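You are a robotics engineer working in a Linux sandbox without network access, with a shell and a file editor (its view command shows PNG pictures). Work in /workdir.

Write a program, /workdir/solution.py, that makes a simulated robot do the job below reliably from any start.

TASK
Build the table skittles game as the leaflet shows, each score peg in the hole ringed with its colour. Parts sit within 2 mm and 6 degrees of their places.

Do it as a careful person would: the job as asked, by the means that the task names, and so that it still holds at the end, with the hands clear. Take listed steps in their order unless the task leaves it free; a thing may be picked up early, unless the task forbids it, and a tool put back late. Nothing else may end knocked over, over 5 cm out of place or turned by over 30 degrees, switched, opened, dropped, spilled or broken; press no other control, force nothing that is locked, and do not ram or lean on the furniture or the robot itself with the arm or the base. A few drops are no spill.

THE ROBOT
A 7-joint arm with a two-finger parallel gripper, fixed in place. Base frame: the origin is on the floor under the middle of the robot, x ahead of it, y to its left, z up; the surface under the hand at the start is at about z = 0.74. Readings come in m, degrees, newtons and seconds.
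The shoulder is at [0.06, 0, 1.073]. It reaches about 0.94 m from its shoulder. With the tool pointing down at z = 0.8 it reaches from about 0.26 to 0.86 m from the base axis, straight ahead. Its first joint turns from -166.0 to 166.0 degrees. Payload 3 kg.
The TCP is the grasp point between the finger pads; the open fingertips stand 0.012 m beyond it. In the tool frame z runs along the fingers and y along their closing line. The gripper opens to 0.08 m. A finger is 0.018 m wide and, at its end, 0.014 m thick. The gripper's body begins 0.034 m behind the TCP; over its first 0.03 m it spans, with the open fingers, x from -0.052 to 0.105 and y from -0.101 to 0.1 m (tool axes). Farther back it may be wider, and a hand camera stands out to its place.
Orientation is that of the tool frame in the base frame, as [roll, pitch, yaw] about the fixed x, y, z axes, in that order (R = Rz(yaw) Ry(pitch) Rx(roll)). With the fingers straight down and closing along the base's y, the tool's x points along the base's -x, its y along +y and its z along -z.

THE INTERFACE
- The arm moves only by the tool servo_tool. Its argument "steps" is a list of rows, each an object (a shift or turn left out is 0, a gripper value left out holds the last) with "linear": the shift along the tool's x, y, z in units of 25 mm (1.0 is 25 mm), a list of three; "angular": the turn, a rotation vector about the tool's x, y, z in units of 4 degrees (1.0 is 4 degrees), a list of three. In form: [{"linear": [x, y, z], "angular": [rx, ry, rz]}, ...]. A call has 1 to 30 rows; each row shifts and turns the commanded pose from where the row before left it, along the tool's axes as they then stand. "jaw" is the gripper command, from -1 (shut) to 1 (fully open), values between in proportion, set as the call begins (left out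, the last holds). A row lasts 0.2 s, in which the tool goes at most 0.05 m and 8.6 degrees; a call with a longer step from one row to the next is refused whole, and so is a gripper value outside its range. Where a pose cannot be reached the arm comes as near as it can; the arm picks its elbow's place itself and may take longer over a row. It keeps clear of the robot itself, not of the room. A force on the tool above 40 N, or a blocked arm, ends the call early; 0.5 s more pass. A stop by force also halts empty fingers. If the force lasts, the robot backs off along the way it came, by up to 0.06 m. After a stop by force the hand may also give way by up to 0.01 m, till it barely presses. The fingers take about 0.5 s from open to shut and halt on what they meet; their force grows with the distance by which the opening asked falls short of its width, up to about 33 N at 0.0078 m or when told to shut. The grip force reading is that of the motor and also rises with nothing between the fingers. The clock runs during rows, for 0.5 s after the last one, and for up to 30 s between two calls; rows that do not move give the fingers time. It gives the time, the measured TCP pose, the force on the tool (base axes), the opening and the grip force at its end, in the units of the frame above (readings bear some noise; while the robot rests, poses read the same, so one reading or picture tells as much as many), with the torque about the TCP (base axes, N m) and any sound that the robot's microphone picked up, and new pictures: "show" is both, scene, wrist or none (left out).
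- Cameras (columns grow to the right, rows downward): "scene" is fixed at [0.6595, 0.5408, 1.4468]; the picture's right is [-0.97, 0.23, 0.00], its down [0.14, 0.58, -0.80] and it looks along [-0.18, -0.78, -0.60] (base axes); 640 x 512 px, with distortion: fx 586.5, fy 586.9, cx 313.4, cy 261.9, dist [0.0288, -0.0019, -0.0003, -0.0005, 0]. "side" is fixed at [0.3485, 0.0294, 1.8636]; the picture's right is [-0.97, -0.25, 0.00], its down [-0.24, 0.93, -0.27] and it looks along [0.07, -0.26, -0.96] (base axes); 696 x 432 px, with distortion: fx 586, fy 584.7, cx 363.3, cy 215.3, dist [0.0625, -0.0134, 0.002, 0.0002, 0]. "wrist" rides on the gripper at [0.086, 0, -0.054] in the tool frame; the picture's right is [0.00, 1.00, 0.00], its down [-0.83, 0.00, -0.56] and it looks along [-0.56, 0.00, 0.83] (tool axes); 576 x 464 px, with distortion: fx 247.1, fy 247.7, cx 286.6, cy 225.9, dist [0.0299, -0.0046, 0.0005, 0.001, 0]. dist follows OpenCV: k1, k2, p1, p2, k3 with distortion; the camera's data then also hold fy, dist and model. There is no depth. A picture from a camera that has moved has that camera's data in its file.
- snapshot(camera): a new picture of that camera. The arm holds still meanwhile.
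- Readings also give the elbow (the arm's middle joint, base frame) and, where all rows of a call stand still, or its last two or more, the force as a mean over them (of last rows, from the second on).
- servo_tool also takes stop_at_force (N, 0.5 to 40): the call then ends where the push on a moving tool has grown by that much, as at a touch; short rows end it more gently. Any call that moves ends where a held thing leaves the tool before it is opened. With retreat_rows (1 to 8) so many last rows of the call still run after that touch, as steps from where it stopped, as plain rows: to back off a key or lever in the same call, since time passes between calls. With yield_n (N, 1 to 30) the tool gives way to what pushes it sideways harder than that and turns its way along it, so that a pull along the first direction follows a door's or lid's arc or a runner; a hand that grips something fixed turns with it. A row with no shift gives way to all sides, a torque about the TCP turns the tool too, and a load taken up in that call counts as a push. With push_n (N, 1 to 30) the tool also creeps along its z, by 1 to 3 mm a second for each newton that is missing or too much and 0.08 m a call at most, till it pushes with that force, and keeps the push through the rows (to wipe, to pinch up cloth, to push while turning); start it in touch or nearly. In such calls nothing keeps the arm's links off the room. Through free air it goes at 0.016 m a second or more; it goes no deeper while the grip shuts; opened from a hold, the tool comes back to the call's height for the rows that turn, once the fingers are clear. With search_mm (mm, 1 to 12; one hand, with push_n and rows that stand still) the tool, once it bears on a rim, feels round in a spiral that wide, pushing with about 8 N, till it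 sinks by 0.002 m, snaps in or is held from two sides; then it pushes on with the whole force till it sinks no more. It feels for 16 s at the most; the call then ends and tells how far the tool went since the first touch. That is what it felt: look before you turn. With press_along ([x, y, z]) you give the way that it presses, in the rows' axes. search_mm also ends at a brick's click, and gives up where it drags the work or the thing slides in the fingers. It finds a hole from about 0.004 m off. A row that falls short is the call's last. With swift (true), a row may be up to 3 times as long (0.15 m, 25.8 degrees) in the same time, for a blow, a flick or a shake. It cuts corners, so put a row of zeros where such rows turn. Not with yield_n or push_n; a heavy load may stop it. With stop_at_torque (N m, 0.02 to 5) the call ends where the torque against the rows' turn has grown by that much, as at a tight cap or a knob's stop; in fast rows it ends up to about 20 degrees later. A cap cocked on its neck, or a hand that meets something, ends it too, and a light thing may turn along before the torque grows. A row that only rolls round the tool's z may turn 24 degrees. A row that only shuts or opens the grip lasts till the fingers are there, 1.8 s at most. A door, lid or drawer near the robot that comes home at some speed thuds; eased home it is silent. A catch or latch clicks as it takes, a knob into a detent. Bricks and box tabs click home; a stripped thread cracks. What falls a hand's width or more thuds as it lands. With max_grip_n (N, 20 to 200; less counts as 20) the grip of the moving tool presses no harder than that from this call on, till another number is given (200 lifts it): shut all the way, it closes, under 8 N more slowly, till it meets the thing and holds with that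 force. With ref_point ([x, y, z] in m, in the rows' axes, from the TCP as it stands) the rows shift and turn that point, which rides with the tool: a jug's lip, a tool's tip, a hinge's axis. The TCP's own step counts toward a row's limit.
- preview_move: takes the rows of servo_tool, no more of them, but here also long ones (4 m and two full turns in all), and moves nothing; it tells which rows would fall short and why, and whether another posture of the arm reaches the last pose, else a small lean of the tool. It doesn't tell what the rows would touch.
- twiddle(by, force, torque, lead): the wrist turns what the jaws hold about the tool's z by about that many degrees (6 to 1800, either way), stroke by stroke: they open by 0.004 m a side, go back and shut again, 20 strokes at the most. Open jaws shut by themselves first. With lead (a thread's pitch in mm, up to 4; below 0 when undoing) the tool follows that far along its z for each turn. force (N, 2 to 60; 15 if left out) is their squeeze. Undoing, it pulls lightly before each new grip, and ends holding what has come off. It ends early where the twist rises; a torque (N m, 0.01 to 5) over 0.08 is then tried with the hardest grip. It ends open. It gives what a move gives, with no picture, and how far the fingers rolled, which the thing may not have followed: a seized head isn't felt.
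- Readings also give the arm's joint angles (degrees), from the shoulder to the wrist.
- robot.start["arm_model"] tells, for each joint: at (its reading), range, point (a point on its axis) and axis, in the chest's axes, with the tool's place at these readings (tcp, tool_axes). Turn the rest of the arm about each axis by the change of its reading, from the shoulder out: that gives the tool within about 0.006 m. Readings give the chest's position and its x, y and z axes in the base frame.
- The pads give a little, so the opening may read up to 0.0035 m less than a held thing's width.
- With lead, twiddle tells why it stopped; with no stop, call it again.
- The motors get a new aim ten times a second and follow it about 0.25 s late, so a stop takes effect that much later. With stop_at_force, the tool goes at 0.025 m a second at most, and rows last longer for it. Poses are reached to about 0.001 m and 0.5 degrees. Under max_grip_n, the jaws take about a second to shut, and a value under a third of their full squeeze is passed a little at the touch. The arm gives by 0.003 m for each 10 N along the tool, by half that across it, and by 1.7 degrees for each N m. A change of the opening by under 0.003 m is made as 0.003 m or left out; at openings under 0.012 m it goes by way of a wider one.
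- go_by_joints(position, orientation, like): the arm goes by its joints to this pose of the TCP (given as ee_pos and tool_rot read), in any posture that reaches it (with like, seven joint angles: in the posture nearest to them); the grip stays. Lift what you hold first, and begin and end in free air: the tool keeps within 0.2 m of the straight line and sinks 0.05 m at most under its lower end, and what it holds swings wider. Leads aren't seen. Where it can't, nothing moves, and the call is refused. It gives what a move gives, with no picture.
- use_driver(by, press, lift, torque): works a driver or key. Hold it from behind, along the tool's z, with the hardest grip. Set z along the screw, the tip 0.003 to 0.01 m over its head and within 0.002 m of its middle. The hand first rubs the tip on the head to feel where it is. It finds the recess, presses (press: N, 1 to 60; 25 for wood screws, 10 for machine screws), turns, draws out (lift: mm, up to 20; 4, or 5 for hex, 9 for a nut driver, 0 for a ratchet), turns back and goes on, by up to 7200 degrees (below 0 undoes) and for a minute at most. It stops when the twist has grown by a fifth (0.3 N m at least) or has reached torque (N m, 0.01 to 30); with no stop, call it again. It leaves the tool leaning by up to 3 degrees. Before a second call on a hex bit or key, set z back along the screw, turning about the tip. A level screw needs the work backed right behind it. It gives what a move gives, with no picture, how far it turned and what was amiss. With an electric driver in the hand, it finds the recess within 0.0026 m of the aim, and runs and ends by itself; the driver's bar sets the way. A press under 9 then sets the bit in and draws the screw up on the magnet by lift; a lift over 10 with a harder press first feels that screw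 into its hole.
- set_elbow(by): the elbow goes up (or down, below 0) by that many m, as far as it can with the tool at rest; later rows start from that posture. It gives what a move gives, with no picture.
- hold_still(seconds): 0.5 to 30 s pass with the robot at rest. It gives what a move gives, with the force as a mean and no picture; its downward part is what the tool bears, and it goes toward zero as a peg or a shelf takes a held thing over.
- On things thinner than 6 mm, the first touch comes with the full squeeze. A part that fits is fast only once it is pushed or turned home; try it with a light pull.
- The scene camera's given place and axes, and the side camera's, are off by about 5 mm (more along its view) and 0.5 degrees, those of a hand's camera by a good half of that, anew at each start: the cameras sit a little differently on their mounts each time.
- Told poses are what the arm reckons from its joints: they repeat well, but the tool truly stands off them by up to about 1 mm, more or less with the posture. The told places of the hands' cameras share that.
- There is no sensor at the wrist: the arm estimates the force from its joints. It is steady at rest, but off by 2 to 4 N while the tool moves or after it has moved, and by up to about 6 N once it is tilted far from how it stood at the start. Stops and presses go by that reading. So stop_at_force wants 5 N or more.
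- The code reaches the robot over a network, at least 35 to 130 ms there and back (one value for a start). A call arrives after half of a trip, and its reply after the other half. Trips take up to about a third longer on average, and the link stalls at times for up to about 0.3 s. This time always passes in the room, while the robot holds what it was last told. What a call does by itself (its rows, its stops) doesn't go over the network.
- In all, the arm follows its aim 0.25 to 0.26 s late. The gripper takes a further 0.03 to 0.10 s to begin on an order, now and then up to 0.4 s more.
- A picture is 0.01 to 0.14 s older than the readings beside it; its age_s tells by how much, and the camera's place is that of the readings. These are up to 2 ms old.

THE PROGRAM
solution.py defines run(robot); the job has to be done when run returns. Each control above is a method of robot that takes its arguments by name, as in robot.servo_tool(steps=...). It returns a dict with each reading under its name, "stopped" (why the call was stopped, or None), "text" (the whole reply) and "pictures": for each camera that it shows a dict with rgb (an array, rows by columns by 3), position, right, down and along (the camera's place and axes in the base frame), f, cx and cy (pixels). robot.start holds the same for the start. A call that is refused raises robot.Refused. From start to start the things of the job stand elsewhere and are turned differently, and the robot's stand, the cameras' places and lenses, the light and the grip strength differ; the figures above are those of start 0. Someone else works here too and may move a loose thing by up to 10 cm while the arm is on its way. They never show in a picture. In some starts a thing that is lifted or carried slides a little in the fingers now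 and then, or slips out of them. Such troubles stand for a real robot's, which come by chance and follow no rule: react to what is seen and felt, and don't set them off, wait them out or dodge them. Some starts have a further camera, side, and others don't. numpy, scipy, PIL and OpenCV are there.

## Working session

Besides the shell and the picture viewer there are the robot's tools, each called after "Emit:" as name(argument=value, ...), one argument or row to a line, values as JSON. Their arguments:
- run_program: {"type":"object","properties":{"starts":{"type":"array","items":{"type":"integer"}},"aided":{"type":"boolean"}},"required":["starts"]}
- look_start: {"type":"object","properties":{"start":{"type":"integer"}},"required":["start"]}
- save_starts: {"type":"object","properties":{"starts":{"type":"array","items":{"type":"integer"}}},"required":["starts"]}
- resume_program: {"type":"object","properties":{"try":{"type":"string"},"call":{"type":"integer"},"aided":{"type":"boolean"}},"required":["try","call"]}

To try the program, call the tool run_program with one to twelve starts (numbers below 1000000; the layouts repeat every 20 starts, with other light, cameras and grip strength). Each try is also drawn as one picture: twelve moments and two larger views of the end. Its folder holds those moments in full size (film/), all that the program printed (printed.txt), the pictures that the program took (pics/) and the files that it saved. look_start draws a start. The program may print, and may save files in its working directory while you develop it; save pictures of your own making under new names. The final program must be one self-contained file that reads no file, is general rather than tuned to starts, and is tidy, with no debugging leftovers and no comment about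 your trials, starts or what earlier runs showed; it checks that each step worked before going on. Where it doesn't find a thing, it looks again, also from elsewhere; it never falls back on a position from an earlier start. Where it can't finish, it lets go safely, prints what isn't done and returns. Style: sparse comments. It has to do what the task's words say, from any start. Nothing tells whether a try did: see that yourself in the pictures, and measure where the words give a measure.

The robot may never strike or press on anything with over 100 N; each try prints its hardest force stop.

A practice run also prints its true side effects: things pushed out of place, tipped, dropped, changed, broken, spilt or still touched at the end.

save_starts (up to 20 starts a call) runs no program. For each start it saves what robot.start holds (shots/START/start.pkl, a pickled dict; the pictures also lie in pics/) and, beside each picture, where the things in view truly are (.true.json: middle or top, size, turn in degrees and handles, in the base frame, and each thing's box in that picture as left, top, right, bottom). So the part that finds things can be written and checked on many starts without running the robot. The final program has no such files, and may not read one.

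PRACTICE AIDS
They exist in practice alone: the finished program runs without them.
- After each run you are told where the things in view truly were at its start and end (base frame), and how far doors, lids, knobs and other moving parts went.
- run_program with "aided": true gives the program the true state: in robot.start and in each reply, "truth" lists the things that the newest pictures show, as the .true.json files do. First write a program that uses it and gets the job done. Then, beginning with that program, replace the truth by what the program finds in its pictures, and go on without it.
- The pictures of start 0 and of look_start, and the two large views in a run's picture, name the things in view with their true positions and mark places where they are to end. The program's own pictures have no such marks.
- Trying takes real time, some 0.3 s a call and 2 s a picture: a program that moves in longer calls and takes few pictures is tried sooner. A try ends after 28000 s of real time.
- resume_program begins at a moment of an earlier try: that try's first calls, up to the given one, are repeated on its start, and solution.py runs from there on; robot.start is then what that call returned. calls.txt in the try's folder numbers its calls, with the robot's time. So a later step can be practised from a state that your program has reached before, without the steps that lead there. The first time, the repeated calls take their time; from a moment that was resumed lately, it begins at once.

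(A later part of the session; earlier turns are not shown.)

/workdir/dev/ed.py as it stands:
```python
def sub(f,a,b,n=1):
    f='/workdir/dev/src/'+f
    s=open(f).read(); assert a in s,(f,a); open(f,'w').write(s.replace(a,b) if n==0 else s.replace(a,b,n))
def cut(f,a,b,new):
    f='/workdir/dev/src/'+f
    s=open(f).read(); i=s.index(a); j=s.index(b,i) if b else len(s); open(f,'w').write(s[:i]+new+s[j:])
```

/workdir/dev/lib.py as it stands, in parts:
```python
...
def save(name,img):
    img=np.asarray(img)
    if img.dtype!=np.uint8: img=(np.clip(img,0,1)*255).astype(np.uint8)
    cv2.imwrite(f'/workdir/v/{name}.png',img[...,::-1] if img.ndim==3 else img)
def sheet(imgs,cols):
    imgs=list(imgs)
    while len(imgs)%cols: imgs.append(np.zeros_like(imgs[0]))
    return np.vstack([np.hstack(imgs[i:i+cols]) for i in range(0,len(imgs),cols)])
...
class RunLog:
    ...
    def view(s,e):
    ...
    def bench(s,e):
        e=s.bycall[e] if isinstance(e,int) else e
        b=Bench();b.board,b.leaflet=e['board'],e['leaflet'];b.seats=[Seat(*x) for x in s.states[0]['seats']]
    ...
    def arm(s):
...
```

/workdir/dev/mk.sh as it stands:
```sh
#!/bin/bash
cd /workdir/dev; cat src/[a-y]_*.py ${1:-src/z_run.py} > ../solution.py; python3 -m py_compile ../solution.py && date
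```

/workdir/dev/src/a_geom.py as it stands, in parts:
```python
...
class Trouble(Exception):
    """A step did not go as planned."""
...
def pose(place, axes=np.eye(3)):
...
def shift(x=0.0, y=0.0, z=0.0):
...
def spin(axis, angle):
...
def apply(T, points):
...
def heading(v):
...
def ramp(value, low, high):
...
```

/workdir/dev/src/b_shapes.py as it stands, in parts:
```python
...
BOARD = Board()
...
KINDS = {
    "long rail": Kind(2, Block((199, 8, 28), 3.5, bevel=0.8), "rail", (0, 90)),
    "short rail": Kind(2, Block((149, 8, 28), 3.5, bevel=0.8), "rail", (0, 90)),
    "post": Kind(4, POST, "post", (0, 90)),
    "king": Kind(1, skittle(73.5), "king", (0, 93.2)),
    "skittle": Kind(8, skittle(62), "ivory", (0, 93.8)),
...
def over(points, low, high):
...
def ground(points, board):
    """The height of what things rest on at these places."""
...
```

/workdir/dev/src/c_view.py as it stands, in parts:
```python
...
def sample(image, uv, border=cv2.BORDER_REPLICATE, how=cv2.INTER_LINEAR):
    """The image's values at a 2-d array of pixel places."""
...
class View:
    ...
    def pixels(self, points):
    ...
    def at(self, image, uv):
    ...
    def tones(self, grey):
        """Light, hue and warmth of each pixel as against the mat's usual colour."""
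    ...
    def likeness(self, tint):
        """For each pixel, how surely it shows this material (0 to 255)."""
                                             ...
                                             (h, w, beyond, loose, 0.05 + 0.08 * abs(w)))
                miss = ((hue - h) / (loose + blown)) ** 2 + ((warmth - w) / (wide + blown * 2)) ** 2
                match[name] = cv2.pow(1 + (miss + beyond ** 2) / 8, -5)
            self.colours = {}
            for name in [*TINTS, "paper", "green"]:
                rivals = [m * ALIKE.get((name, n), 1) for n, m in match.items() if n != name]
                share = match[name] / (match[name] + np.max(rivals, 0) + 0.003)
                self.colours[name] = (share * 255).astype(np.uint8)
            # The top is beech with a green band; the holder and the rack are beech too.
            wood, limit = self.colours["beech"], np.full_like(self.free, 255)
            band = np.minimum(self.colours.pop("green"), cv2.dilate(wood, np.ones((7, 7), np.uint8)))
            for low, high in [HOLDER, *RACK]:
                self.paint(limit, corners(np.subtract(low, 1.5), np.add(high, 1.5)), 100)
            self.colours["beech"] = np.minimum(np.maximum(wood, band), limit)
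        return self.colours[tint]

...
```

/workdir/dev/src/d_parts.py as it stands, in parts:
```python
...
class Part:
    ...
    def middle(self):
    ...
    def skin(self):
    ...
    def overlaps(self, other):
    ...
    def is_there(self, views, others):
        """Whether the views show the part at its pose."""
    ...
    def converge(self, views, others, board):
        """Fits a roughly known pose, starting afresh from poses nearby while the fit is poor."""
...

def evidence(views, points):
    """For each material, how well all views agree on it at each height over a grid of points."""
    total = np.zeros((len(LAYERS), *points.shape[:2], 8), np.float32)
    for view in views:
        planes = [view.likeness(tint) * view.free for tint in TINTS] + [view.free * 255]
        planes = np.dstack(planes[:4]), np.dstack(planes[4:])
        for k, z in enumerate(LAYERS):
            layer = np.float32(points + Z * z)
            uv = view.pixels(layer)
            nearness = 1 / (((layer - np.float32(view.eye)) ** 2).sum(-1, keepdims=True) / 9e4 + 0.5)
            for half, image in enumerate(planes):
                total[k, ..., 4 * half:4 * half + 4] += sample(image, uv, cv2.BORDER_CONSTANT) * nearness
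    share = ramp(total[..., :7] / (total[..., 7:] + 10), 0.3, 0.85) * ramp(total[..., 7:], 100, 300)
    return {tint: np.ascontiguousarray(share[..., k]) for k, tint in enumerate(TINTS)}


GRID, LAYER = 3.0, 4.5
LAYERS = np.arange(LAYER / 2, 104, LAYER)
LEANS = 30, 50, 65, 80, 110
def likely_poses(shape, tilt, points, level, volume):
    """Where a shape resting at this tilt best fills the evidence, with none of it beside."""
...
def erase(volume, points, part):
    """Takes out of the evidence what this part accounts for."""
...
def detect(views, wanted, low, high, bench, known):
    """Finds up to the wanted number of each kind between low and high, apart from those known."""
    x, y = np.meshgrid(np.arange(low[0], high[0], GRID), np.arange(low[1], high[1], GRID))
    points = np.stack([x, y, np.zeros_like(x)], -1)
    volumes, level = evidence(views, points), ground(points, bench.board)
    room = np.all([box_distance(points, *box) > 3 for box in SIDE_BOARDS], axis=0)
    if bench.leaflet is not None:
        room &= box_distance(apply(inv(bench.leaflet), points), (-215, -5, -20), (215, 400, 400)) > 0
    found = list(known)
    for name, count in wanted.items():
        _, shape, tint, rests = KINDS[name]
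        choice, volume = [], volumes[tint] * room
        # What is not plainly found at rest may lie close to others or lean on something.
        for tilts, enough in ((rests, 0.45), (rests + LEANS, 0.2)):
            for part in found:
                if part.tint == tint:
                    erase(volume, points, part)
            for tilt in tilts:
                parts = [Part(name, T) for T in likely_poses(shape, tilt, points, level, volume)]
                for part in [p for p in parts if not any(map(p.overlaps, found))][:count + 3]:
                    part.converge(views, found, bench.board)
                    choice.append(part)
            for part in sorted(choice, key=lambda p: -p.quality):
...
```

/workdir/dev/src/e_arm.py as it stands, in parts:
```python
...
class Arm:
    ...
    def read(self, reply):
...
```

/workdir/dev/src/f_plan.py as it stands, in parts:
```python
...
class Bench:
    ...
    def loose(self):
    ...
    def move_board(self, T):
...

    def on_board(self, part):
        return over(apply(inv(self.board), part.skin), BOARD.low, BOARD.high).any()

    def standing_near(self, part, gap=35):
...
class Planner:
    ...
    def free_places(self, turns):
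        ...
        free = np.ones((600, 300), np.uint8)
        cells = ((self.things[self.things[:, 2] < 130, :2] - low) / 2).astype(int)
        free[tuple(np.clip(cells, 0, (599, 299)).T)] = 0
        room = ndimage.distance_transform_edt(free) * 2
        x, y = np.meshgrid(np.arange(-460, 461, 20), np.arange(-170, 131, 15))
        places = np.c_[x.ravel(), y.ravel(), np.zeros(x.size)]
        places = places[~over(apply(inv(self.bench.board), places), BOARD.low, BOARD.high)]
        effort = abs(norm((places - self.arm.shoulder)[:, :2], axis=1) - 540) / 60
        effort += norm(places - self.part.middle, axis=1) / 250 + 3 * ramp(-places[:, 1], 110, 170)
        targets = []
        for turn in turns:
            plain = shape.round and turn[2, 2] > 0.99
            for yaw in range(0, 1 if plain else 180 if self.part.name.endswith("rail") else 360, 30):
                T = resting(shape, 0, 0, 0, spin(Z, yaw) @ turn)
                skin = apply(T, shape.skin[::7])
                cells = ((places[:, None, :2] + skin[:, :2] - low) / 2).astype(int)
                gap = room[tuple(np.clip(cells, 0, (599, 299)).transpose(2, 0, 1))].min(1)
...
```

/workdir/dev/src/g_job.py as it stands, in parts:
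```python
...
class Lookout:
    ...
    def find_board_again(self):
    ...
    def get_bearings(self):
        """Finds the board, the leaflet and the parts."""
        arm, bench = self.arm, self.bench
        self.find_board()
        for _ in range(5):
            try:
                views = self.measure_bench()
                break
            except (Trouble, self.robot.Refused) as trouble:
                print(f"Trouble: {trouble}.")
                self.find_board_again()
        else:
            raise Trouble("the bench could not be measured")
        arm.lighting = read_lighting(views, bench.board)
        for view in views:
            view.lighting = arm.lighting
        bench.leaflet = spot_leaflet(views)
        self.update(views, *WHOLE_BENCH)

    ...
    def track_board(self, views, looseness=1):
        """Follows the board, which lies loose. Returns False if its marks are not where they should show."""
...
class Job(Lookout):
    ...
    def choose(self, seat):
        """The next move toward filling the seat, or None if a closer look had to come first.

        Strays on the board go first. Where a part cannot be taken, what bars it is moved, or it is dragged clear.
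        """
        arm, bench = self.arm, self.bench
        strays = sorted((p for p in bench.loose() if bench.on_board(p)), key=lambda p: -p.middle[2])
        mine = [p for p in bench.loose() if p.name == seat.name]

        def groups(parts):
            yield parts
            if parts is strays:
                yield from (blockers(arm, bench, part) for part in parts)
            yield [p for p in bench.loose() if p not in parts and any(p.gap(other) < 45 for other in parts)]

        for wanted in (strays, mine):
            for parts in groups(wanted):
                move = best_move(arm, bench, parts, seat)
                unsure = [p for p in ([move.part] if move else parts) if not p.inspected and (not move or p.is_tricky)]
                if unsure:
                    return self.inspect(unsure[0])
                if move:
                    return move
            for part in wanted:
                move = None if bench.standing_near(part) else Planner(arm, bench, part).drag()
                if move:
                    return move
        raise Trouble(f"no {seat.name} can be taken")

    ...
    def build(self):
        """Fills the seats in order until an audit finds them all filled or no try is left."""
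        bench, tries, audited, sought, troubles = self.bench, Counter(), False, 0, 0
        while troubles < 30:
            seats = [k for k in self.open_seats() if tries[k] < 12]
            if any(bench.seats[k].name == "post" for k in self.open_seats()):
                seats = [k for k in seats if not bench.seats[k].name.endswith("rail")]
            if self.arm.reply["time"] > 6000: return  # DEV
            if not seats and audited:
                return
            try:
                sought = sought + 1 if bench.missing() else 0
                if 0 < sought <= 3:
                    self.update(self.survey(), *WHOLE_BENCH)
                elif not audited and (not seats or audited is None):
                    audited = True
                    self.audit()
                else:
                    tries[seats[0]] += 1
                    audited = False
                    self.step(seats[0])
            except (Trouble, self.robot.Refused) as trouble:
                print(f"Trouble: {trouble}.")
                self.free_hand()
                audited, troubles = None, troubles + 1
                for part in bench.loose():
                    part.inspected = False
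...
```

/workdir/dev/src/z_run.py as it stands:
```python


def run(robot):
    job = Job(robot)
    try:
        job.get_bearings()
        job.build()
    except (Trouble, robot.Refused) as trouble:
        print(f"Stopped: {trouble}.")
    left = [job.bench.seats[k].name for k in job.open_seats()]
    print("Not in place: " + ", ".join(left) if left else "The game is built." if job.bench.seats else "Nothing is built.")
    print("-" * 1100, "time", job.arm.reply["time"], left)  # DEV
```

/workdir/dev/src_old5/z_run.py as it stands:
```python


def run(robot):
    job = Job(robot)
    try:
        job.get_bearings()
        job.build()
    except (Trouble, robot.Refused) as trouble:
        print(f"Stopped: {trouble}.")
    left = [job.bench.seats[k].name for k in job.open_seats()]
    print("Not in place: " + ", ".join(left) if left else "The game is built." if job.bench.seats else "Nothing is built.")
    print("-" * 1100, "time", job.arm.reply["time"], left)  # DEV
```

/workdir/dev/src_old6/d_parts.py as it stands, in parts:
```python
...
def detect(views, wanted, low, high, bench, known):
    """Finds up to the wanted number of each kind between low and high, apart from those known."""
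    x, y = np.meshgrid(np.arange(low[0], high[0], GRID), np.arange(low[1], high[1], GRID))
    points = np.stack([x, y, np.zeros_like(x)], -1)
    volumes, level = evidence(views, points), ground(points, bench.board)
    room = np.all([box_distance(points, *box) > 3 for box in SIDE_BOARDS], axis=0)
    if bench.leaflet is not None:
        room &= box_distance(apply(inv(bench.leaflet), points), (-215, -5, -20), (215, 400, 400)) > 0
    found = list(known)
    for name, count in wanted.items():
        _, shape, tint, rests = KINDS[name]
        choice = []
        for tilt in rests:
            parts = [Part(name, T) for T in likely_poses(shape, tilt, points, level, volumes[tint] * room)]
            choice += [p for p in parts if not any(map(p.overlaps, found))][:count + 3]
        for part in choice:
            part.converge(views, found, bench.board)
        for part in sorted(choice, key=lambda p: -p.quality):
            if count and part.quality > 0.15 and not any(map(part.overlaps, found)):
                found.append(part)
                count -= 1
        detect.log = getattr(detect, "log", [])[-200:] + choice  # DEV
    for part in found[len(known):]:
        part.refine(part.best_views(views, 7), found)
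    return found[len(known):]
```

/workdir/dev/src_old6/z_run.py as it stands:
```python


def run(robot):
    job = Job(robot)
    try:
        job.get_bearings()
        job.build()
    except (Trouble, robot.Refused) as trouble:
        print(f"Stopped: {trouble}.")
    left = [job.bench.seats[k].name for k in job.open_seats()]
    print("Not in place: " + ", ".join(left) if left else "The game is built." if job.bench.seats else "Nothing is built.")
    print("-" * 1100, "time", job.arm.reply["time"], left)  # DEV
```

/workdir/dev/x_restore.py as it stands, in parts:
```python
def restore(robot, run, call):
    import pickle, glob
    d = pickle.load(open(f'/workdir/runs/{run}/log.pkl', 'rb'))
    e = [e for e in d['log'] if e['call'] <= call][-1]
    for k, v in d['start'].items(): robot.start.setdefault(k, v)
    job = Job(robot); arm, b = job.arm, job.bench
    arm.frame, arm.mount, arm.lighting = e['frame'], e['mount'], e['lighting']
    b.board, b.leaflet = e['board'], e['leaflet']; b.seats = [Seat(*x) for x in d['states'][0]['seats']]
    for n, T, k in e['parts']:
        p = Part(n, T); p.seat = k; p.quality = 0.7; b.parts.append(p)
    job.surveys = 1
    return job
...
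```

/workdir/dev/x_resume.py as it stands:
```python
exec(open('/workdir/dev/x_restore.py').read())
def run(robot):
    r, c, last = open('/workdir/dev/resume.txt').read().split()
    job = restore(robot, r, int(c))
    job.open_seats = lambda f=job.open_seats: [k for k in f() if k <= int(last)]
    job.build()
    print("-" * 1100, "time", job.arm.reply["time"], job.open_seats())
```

```bash
cd /workdir; cat > dev/t_b.py <<'E'
exec(open('/workdir/dev/lib.py').read())
R=RunLog('030_start45');arm=R.arm();b=R.bench(80);vs=[R.view(c) for c in (73,75,77,80)]
b.move_board(shift(1.16,-14.2)@spin(Z,.46))
b.parts=[p for p in b.parts if p.seat is not None and p.is_there(vs,b.parts)]
x,y=np.meshgrid(np.arange(-130,130,GRID),np.arange(-130,130,GRID));points=np.stack([x,y,0*x],-1)
V=evidence(vs,points)['ivory'];level=ground(points,b.board);S=KINDS['skittle'].shape
for p in b.parts:
    if p.tint=='ivory': erase(V,points,p)
for T in likely_poses(S,93.8,points,level,V)[:14]:
    p=Part('skittle',T);m=p.middle;ov=any(map(p.overlaps,b.parts));p.converge(vs,b.parts,b.board);print(m.round(),round(heading(T[:3,2])),ov,p.middle.round(),round(p.tilt),round(heading(p.pose[:3,2])),'%.2f'%p.quality,[q.name for q in b.parts if p.overlaps(q)])
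ims=[cv2.resize(np.dstack([V[k][::-1]]*3),None,fx=3,fy=3,interpolation=0) for k in (6,7,8,9)]+[cv2.resize(np.dstack([v.likeness('ivory')/255.]*3)[40:380,118:458],(261,261)).astype(np.float32) for v in vs]
save('a',sheet(ims,4))
E
python3 dev/t_b.py
```

```text
[92. 23. 36.] -90 False [93. 17. 34.] 92 -91 0.26 []
[  35. -106.   36.] 180 False [  23. -105.   33.] 94 -177 0.23 []
[ 53. -79.  36.] 0 False [ 50. -78.  39.] 95 -2 0.22 []
[ 71. -31.  36.] 15 False [ 70. -30.  36.] 94 50 0.26 ['skittle']
[-31. -76.  36.] 180 False [-34. -76.  33.] 96 -178 0.23 []
[ 5. 26. 36.] 45 False [ 7. 22. 35.] 93 41 0.63 []
[ 56. -46.  36.] 45 False [ 55. -40.  38.] 96 46 0.31 []
[ 38. -64.  36.] -120 False [ 39. -65.  36.] 90 -123 0.31 []
[71. 35. 36.] 15 False [70. 38. 37.] 93 12 0.64 []
[ 26. -85.  36.] -120 True [ 31. -74.  40.] 93 -117 0.28 ['long rail']
[-13.  14.  36.] -150 False [ 1. 20. 36.] 93 36 0.36 []
[-13.  -1.  36.] -105 False [-15.   1.  35.] 93 -133 0.23 []
[71.  2. 36.] 0 False [71.  0. 36.] 96 -32 0.20 ['skittle']
[-34.  11.  36.] 165 False [-34.  10.  36.] 93 -14 0.21 []
```

View /workdir/v/a.png

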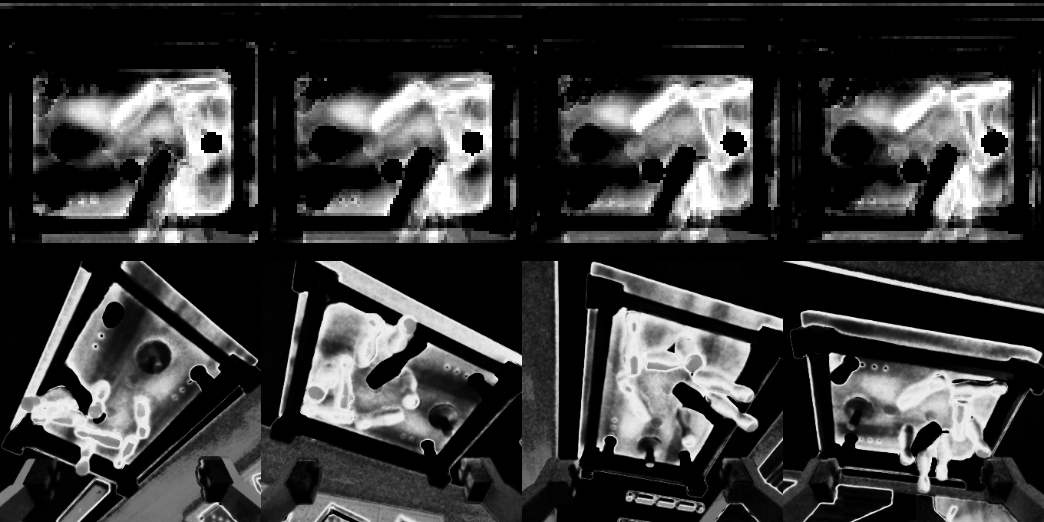

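```bash
cd /workdir; cat > dev/t_b.py <<'E'
exec(open('/workdir/dev/lib.py').read())
ims=[]
for r,cs in (('030_start45',(73,77)),('029_start44',None),('029_start47',None),('029_start50',None)):
  R=RunLog(r)
  for c in cs or [R.log[-2]['call']]:
    v=R.view(c);grey,cast=v.lighting;l,h,w=v.tones(grey)
    face=apply(R.bench(c).board,BOARD.skin[BOARD.skin[:,2]==27]*[.75,.7,1]);uv=v.pixels(face);ok=v.at(v.free,uv)>0
    ml,mw=np.median(v.at(l,uv)[ok]),np.median(v.at(w,uv)[ok])
    f=lambda a:cv2.resize(np.float32(a if a.ndim==3 else np.dstack([a]*3))[40:380,118:458],(280,280))
    ims.append(np.vstack([f(v.rgb),f(ramp(l-ml,-.3,.3)),f(ramp(mw-w,-.15,.15))]))
save('a',np.hstack(ims))
E
python3 dev/t_b.py
```

```text
(no output)
```

View /workdir/v/a.png

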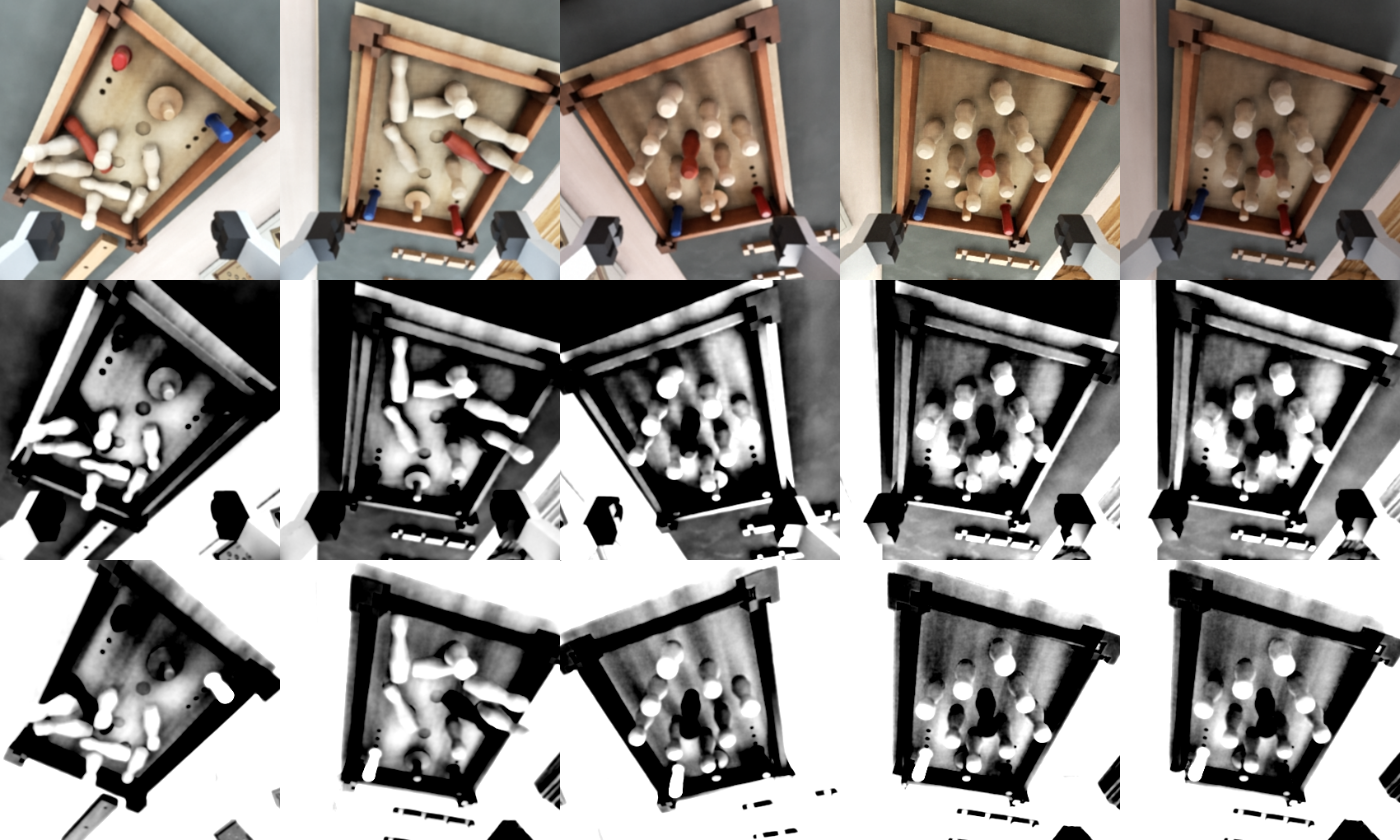

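```bash
cd /workdir; cat > /tmp/e1.py <<'E'
exec(open('/workdir/dev/ed.py').read())
cut('d_parts.py','def evidence(','GRID, LAYER =','''def evidence(views, points, tint):
    """How well all views agree on a material at each height over a grid of points."""
    total = np.zeros((len(LAYERS), *points.shape[:2], 2), np.float32)
    for view in views:
        image = np.dstack([view.likeness(tint) * view.free, view.free * 255])
        for layer, (uv, nearness) in zip(total, view.layers(points)):
            layer += sample(image, uv, cv2.BORDER_CONSTANT) * nearness
    return ramp(total[..., 0] / (total[..., 1] + 10), 0.3, 0.85) * ramp(total[..., 1], 100, 300)


''') if 0 else None
cut('d_parts.py','def evidence(','GRID, LAYER =','''def evidence(views, points, tints):
    """For each material, how well all views agree on it at each height over a grid of points."""
    total = np.zeros((len(LAYERS), *points.shape[:2], len(tints) + 1), np.float32)
    for view in views:
        planes = np.dstack([view.likeness(tint) * view.free for tint in tints] + [view.free * 255])
        for k, z in enumerate(LAYERS):
            layer = np.float32(points + Z * z)
            nearness = 1 / (((layer - np.float32(view.eye)) ** 2).sum(-1, keepdims=True) / 9e4 + 0.5)
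            total[k] += sample(planes, view.pixels(layer), cv2.BORDER_CONSTANT) * nearness
    share = ramp(total[..., :-1] / (total[..., -1:] + 10), 0.3, 0.85) * ramp(total[..., -1:], 100, 300)
    return {tint: np.ascontiguousarray(share[..., k]) for k, tint in enumerate(tints)}


''')
sub('d_parts.py','''    volumes, level = evidence(views, points), ground(points, bench.board)
''','''    volumes = evidence(views, points, sorted({KINDS[name].tint for name in wanted} | {"pale"}))
    level = ground(points, bench.board)
''')
sub('d_parts.py','''        choice, volume = [], volumes[tint] * room
''','''        choice = []
''')
sub('d_parts.py','''        for tilts, enough in ((rests, 0.45), (rests + LEANS, 0.2)):
''','''        for tilts, cue, enough in ((rests, tint, 0.45), (rests + LEANS, "pale" if tint == "ivory" else tint, 0.2)):
            volume = volumes[cue] * room
''')
sub('c_view.py','''            # The top is beech''','''            # Ivory is hard to tell from the board by its colour, but it is paler than what lies around.
            raised = ramp(cv2.morphologyEx(light, cv2.MORPH_TOPHAT, np.ones((35, 35), np.uint8)), 0.05, 0.3)
            self.colours["pale"] = np.uint8(raised * cv2.add(self.colours["ivory"], self.colours["paper"]))
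            # The top is beech''')
E
python3 /tmp/e1.py; python3 dev/t_a.py | tail -3; ls surv | head -50 | tr '\n' ' '; python3 dev/t_det.py 3 14
```

```text
31.155109405517578
[('skittle', [362.0, -63.0, 24.0], 76, 0.0), ('king', [19.0, -55.0, 36.0], 93, 0.81), ('skittle', [7.0, 22.0, 36.0], 94, 0.62), ('skittle', [54.0, -65.0, 47.0], 58, 0.78), ('skittle', [63.0, -9.0, 36.0], 94, 0.72), ('skittle', [70.0, 38.0, 36.0], 94, 0.66), ('skittle', [29.0, -83.0, 55.0], 32, 0.6)] Counter()
(array([ 29.13, -82.94,  54.53]), 35, np.float64(11.64817255468109)) 13.07601261138916
0.pkl 1.pkl 10.pkl 11.pkl 12.pkl 13.pkl 14.pkl 15.pkl 16.pkl 17.pkl 18.pkl 19.pkl 2.pkl 3.pkl 4.pkl 5.pkl 6.pkl 7.pkl 8.pkl 9.pkl w0.pkl w1.pkl w10.pkl w11.pkl w12.pkl w13.pkl w14.pkl w15.pkl w16.pkl w17.pkl w18.pkl w19.pkl w2.pkl w3.pkl w4.pkl w5.pkl w6.pkl w7.pkl w8.pkl w9.pkl 3 20 30s leaf 0.50 (-3, 233, 14) e 1.9 sure [0.51 0.68 0.49 0.63]  long  0.64/0.00 short 0.69/0.07 post 0.56/0.00 king 0.87/0.00 skitt 0.61/0.24 blue  0.53/0.00 red p 0.64/0.00 top 0.61/0.11 t0
     BAD post [-442.73   23.33   24.15] [ 1.84  0.56 -0.15] tilt 0.0/0
     BAD post [-197.52  116.35   33.27] [ 1.71  0.73 -0.27] tilt 0.0/0
     BAD short rail [-271.47  -66.9    26.11] [ 1.57  0.81 -0.17] tilt 0.0/0
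     BAD long rail [-382.58   -5.56   23.14] [ 1.36  0.83 -0.14] tilt 0.0/0
     BAD skittle [371.26 -46.79  40.24] [ 1.78 -0.3  -0.24] tilt 0.0/0
14 20 27s leaf 0.62 (18, 212, 14) e 1.4 sure [0.81 0.59 0.7  0.17]  long  0.76/0.24 short 0.73/0.00 post 0.75/0.00 king 0.84/0.00 skitt 0.70/0.13 blue  0.58/0.00 red p 0.63/0.00 top 0.58/0.13 t0
```

View /workdir/v/a.png

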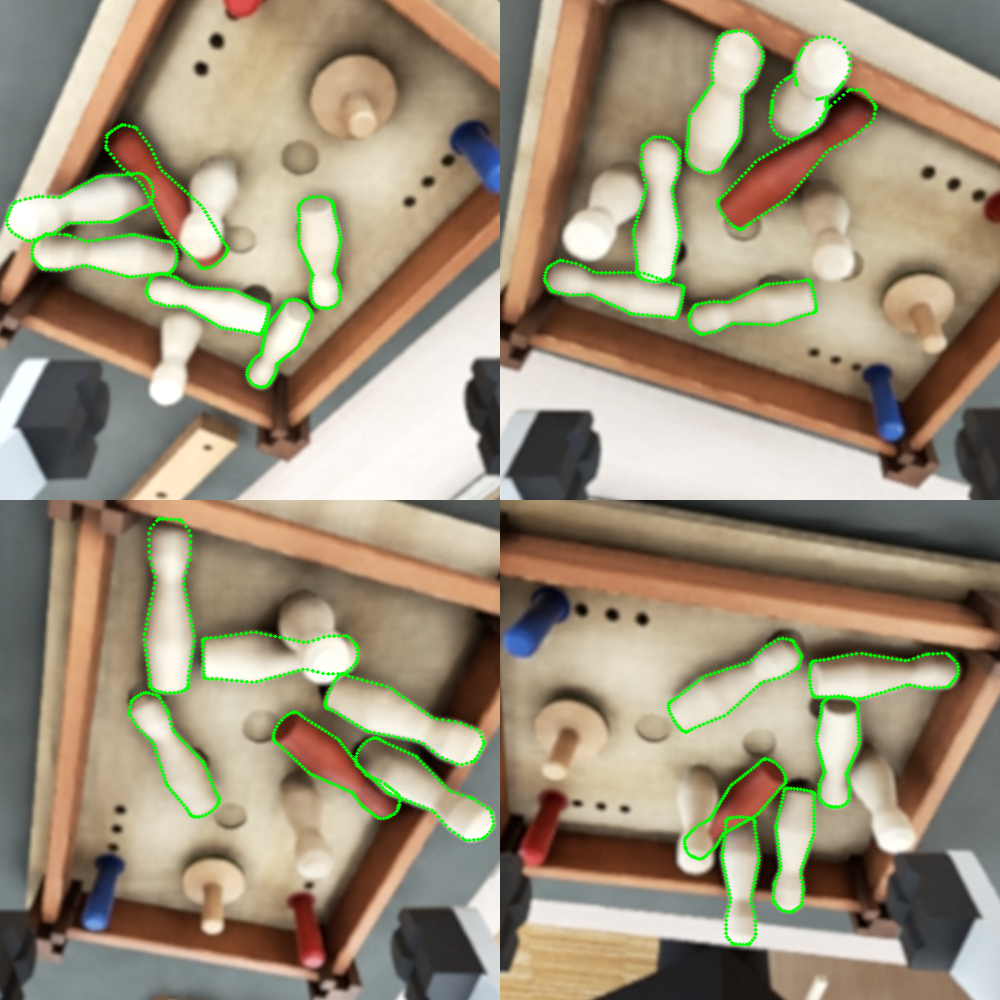

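```bash
cd /workdir; sed -i 's/^    job.build()/    job.audit(); job.build()/' dev/x_resume.py; echo "030_start45 64 19" > dev/resume.txt; sed -i 's/> 6000: return/> 4200: return/' dev/src/g_job.py; dev/mk.sh x_resume.py
```

```text
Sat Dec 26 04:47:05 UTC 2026
```

Emit:
resume_program(
  try="030_start45",
  call=712,
)

```text
start 45: the program crashed; ended at 1605 s after 0 calls; force stops 0; side effects: none; picture: runs/031_start45/film.png
truly, at the start (base frame, m): skittle table middle [0.343, 0.484, 0.758], turned -45.0 degrees; corner post middle [0.051, 0.814, 0.764], turned 91.0 degrees; corner post middle [0.183, 0.67, 0.773], turned -10.0 degrees; corner post middle [0.169, 0.756, 0.773], turned -139.0 degrees; corner post middle [0.222, 0.759, 0.773], turned -89.0 degrees; long rail middle [0.046, 0.569, 0.766], turned -45.0 degrees; short rail middle [0.105, 0.629, 0.766], turned -45.0 degrees; long rail middle [0.076, 0.599, 0.766], turned -45.0 degrees; short rail middle [0.135, 0.658, 0.766], turned -45.0 degrees; small skittle middle [0.397, 0.211, 0.78], turned -5.0 degrees; small skittle middle [0.315, 0.255, 0.78], turned 115.0 degrees; small skittle middle [0.548, 0.138, 0.78], turned 140.0 degrees; small skittle middle [0.677, 0.239, 0.771], turned 14.0 degrees; king skittle middle [0.426, 0.317, 0.786], turned 90.0 degrees; small skittle middle [0.434, 0.235, 0.78], turned 62.0 degrees; small skittle middle [0.568, 0.286, 0.78], turned -126.0 degrees
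truly, at the end (base frame, m): skittle table middle [0.334, 0.473, 0.758], turned -45.0 degrees; corner post middle [0.352, 0.343, 0.781], turned 45.0 degrees; corner post middle [0.203, 0.49, 0.781], turned -45.0 degrees; corner post middle [0.465, 0.457, 0.781], turned 135.0 degrees; corner post middle [0.315, 0.604, 0.781], turned -135.0 degrees; long rail middle [0.39, 0.53, 0.781], turned -44.0 degrees; short rail middle [0.409, 0.399, 0.781], turned 45.0 degrees; long rail middle [0.277, 0.416, 0.781], turned -45.0 degrees; short rail middle [0.259, 0.547, 0.781], turned 45.0 degrees; small skittle middle [0.381, 0.433, 0.776], turned 154.0 degrees; small skittle middle [0.39, 0.418, 0.795], turned 179.0 degrees; small skittle middle [0.305, 0.405, 0.794], turned 114.0 degrees; small skittle middle [0.314, 0.456, 0.795], turned -61.0 degrees; king skittle middle [0.318, 0.432, 0.776], turned 109.0 degrees; small skittle middle [0.42, 0.461, 0.776], turned 64.0 degrees; small skittle middle [0.364, 0.495, 0.775], turned 89.0 degrees
Traceback (most recent call last):
  File "solution.py", line 2039, in run
    job = restore(robot, r, int(c))
  File "<string>", line 6, in restore
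  File "solution.py", line 1573, in __init__
    self.robot, self.arm, self.bench = robot, Arm(robot), Bench()
                                              ~~~^^^^^^^
  File "solution.py", line 1051, in __init__
    self.mount = inv(self.reached) @ told_camera(robot.start["pictures"]["wrist"])
                                                 ~~~~~~~~~~~~~~~~~~~~~~~^^^^^^^^^
KeyError: 'wrist'
```

```bash
cd /workdir; sed -i "s/^    job = Job(robot); arm/    if 'wrist' not in robot.start['pictures']: robot.start['pictures'].update(robot.snapshot(camera='wrist')['pictures'])\n    job = Job(robot); arm/" dev/x_restore.py; dev/mk.sh x_resume.py
```

```text
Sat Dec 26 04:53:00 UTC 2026
```

Emit:
resume_program(
  try="030_start45",
  call=712,
)

```text
start 45: the program ran to its end; ended at 3534 s after 723 calls; force stops 0; side effects: none; picture: runs/032_start45/film.png
truly, at the start (base frame, m): skittle table middle [0.343, 0.484, 0.758], turned -45.0 degrees; corner post middle [0.051, 0.814, 0.764], turned 91.0 degrees; corner post middle [0.183, 0.67, 0.773], turned -10.0 degrees; corner post middle [0.169, 0.756, 0.773], turned -139.0 degrees; corner post middle [0.222, 0.759, 0.773], turned -89.0 degrees; long rail middle [0.046, 0.569, 0.766], turned -45.0 degrees; short rail middle [0.105, 0.629, 0.766], turned -45.0 degrees; long rail middle [0.076, 0.599, 0.766], turned -45.0 degrees; short rail middle [0.135, 0.658, 0.766], turned -45.0 degrees; small skittle middle [0.397, 0.211, 0.78], turned -5.0 degrees; small skittle middle [0.315, 0.255, 0.78], turned 115.0 degrees; small skittle middle [0.548, 0.138, 0.78], turned 140.0 degrees; small skittle middle [0.677, 0.239, 0.771], turned 14.0 degrees; king skittle middle [0.426, 0.317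, 0.786], turned 90.0 degrees; small skittle middle [0.434, 0.235, 0.78], turned 62.0 degrees; small skittle middle [0.568, 0.286, 0.78], turned -126.0 degrees
truly, at the end (base frame, m): skittle table middle [0.334, 0.473, 0.758], turned -45.0 degrees; corner post middle [0.352, 0.343, 0.781], turned 46.0 degrees; corner post middle [0.203, 0.49, 0.781], turned -45.0 degrees; corner post middle [0.465, 0.457, 0.781], turned 135.0 degrees; corner post middle [0.315, 0.604, 0.781], turned -135.0 degrees; long rail middle [0.39, 0.53, 0.781], turned -44.0 degrees; short rail middle [0.409, 0.399, 0.781], turned 45.0 degrees; long rail middle [0.277, 0.416, 0.781], turned -45.0 degrees; short rail middle [0.259, 0.547, 0.781], turned 45.0 degrees; small skittle middle [0.39, 0.418, 0.795], turned 18.0 degrees; small skittle middle [0.351, 0.493, 0.795], turned -15.0 degrees; small skittle middle [0.314, 0.418, 0.795], turned 146.0 degrees; small skittle middle [0.313, 0.493, 0.795], turned -74.0 degrees; king skittle middle [0.352, 0.455, 0.801], turned -100.0 degrees; small skittle middle [0.389, 0.456, 0.795], turned 150.0 degrees; small skittle middle [0.352, 0.417, 0.795], turned -61.0 degrees
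 aim(0.2 q0.31) t[-0.3 -0.5 -0.1] w13.9 h(-0.1 -0.1 -0.2 q0.67/0.69) b(-0.3 -0.2 -0.0|1.00 114) b(-0.0 0.1 0.1|0.94 89) 0.5 0.4 0.6 0.5 0.2  end[0.1 0.4 0. ] F0 b(0.3 -0.2 0.0|0.97 104) sk(0.4 q0.52 m0.85)
   inspect skittle [ 520. -114.    9.] t93.8 q0.54 moved 0.8 sure 0.00
16 3358s skittle [ 520. -114.    9.] p90 L3 aim(0.7 q0.72) t[-0.4 -0.5  0.8] w13.5 SLID(-0.1 0.4 1.4 q0.33/0.45) MAT SLID(-0.1 0.9 -5.1 q0.26/0.40) SLID(-0.0 -0.1 5.5 q0.34/0.48)  down-1.4 F0
   inspect skittle [363. -64.  18.] t93.8 q0.82 moved 2.3 sure 0.00
16 3432s skittle [363. -64.  18.] p55 L38 aim(2.0 q0.82) t[-0.7 -0.3  0.1] w18.5 h(0.3 0.1 -0.5 q0.47/0.57)  down0.6 F-1
   inspect skittle [381. -64.  40.] t0.0 q0.61 moved 1.2 sure 0.00
16 3489s skittle [381. -64.  40.] p0 L0 aim(0.4 q0.56) t[-0.1 -0.1 -0.1] w13.9 h(0.0 -0.0 0.0 q0.70/0.67) b(0.5 0.5 -0.1|0.96 45) b(-0.0 0.0 0.0|0.50 8) 0.2  end[-0.2  0.7  0.1] F-1 b(0.0 0.0 0.0|0.00 0) sk(0.8 q0.49 m0.79)
   audit b(-0.4 0.1 0.1|0.98 288) lo(1.7 q0.66 m0.85) lo(1.5 q0.67 m0.81) sh(0.8 q0.67 m0.91) sh(1.4 q0.70 m0.83) po(0.5 q0.53 m0.77) po(0.6 q0.63 m0.75) po(0.5 q0.54 m0.67) po(0.9 q0.55 m0.71) sk(0.8 q0.46 m0.73) sk(0.6 q0.37 m0.67) bl(2.2 q0.38 m0.63) re(0.8 q0.42 m0.72) to(0.6 q0.62 m0.72) sk(1.2 q0.46 m0.70) ki(0.8 q0.80 m0.94) sk(0.9 q0.49 m0.77) sk(0.9 q0.50 m0.75) sk(0.8 q0.53 m0.79) sk(1.0 q0.53 m0.79) sk(0.8 q0.57 m0.84)

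-------------------------------------------------------------------------------------------------------------------------------------------------------------------------------------------------------------------------------------------------------------------------------------------------------------------------------------------------------------------------------------------------------------------------------------------------------------------------------------------------------------------------------------------------------------------------------------------------------------------------------------------------------------------------------------------------------------------------------------------------------------------------------------------------------------------------------------------------------------------------------------------------------------------------------------------------------------------------------------------------------------------------------------------------------------------------------------------------------------------------------------------- time 3534.0 []
```

```bash
cd /workdir; python3 dev/show.py 032_start45 | cut -c1-220
```

```text
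== 032_start45
The king is out of its place.
The skittle is out of its place.
 gone king [26.38 -13.98 60.75] 0.025130662062926745
 gone skittle [26.02 40.02 55 ] 0.1684142977658882
 gone skittle [53.2 13.2 55 ] 0.22585500258191613
 gone skittle [26.75 -67.98 55 ] 0.2714941526054975
 gone skittle [53.56 -40.8 55 ] 0.18710251375295922
 gone skittle [5.88 46.87 39.68] 0.07708494761690227
 found [('king', ([19., -55., 36]), 93, 0.82), ('skittle', ([63., -9., 36]), 94, 0.78), ('skittle', ([70., 38., 36]), 94, 0.63), ('skittle', ([7., 23., 36]), 94, 0.58), ('skittle', ([54., -65., 47]), 58, 0.74), ('skittle
 audit b(-0.3 -1.3 0.3|0.13 365) ki(0.8 q0.02 m0.18) sk(1.2 q0.17 m0.31) sk(1.0 q0.22 m0.30) sk(1.2 q0.11 m0.23) sk(1.4 q0.14 m0.24)
8 1688s skittle [29 -83 54] p35 L8 down-0.4
 posture [-0 -0 1 -0 -0 0] [80 12 -20 155 12 -8 2] [45 12 0 146 -78 -1 77] [44 12 0 146 -78 -1 76]
8 1757s skittle [54 -64 47] p35 L22 down0.3
8 1830s skittle [7 22 36] p90 L3 down0.5
 inspect king [19 -55 36] t93.2 q0.86 moved 1.6
8 1986s skittle [-0 -41 55] p0 L0 aim(1.1 q0.25) down-0.2
8 2029s king [19 -55 36] p90 L3 down-0.1
8 2092s skittle [80 -14 55] p0 L0 down-0.3
Trouble: the skittle slid in the fingers and has to be taken anew.
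8 2152s skittle [63 -9 36] p90 L3 SLID(-0.4 -1.6 6.8 q0.19/0.38) MAT SLID(0.0 -4.0 13.1 q0.29/0.38) SLID(0.1 1.5 -5.0 q0.27/0.32) MAT SLID(-0.1 -3.4 9.9 q0.33/0.41) down3.1
 lost skittle [35.76 9.41 36.29] 0.18771323299821072
 found [('skittle', ([45., 25., 36]), 94, 0.62)] {}
aim(0.6 q0.70) DRAG[-34 -29] touch0.7 F[-1 -1 1] F[2 -1 8]
8 2388s skittle [45 25 36] p90 L3 down-0.1
 inspect king [-458 -113 9] t93.2 q0.90 moved 4.1
8 2442s king [-458 -113 9] p45 L48 down-1.0
 shifted skittle [361.95 -63.34 24.12] [363.53 -64.14 21.12] 8.348151418152522 0.41499530138220675
 shifted skittle [359.3 -140.45 20.81] [351.45 -137.61 18.29] 9.512940646696615 0.6210242428633264
13 2815s skittle [363 -63 18] p45 L48 down-0.7
 inspect skittle [353 -139 18] t93.8 q0.79 moved 1.8
 TRAVEL stopped in row 3: the held thing left the tool [-3.01 -0.17 -0.82 0.77 0.25 4.27] [-10.9 38.6 29.7 92.8 -3.2 95.5 -154.2] [13.55 35.4 0 91.68 9.63 96.99 -169.07]
Trouble: stopped in row 3: the held thing left the tool.
14 2955s skittle [353 -139 18] p45 L48 [stopped in row 3: the held thing left the tool; the commande]
 found [('skittle', ([521., -114., 9]), 94, 0.6)] {}
 inspect skittle [-240 84 18] t93.8 q0.84 moved 1.5
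14 3086s skittle [-240 84 18] p45 L48 down-1.0
15 3216s skittle [-360 55 18] p55 L38 down-1.0
16 3358s skittle [520 -114 9] p90 L3 SLID(-0.1 0.4 1.4 q0.33/0.45) MAT SLID(-0.1 0.9 -5.1 q0.26/0.40) SLID(-0.0 -0.1 5.5 q0.34/0.48) down-1.4
 inspect skittle [363 -64 18] t93.8 q0.82 moved 2.3
16 3432s skittle [363 -64 18] p55 L38 aim(2.0 q0.82) down0.6
 time 3534.0 []
```

View /workdir/runs/032_start45/film.png

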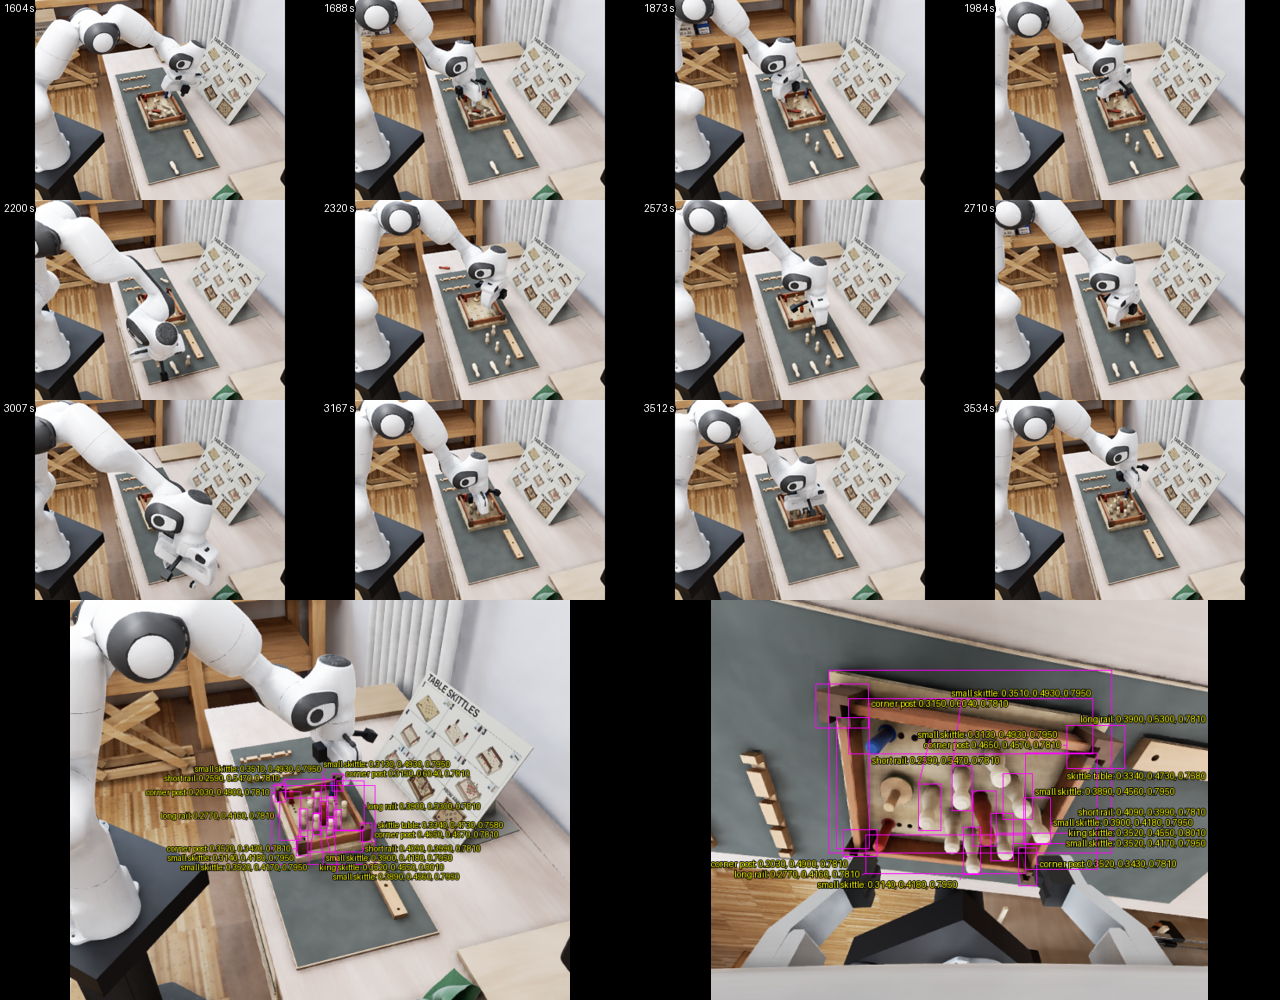

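```bash
cd /workdir; cat > /tmp/e1.py <<'E'
exec(open('/workdir/dev/ed.py').read())
g='g_job.py'
sub(g,'''            self.find_board_again()
            self.track_board(views, 3)''','''            before = bench.board
            self.find_board_again()
            if not self.track_board(views, 3):
                bench.move_board(before)
                raise Trouble("the board's marks were not seen")''')
sub(g,'tries[seats[0]] += 1','tries[seats[0]] += 0.4 if bench.strays() else 1')
sub(g,'strays = sorted((p for p in bench.loose() if bench.on_board(p)), key=lambda p: -p.middle[2])\n        mine = [p for p in bench.loose() if p.name == seat.name]','strays, mine = bench.strays(), [p for p in bench.loose() if p.name == seat.name]')
sub('f_plan.py','''    def on_board(self, part):
        return over(apply(inv(self.board), part.skin), BOARD.low, BOARD.high).any()
''','''    def strays(self):
        """The loose parts that lie on the board, the uppermost first."""
        return sorted((p for p in self.loose() if over(apply(inv(self.board), p.skin), BOARD.low, BOARD.high).any()),
                      key=lambda p: -p.middle[2])
''')
sub('f_plan.py','3 * ramp(-places[:, 1], 110, 170)','5 * ramp(-places[:, 1], 90, 170)')
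E
python3 /tmp/e1.py; grep -n on_board dev/src/*.py; dev/mk.sh; cp -r dev/src dev/src_old7
```

```text
dev/src/b_shapes.py:224:    on_board = over(apply(inv(board), points), BOARD.low, BOARD.high)
dev/src/b_shapes.py:225:    return np.where(on_board, BOARD_TOP, over(points, *MAT) * MAT_TOP)
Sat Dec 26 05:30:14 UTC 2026
```

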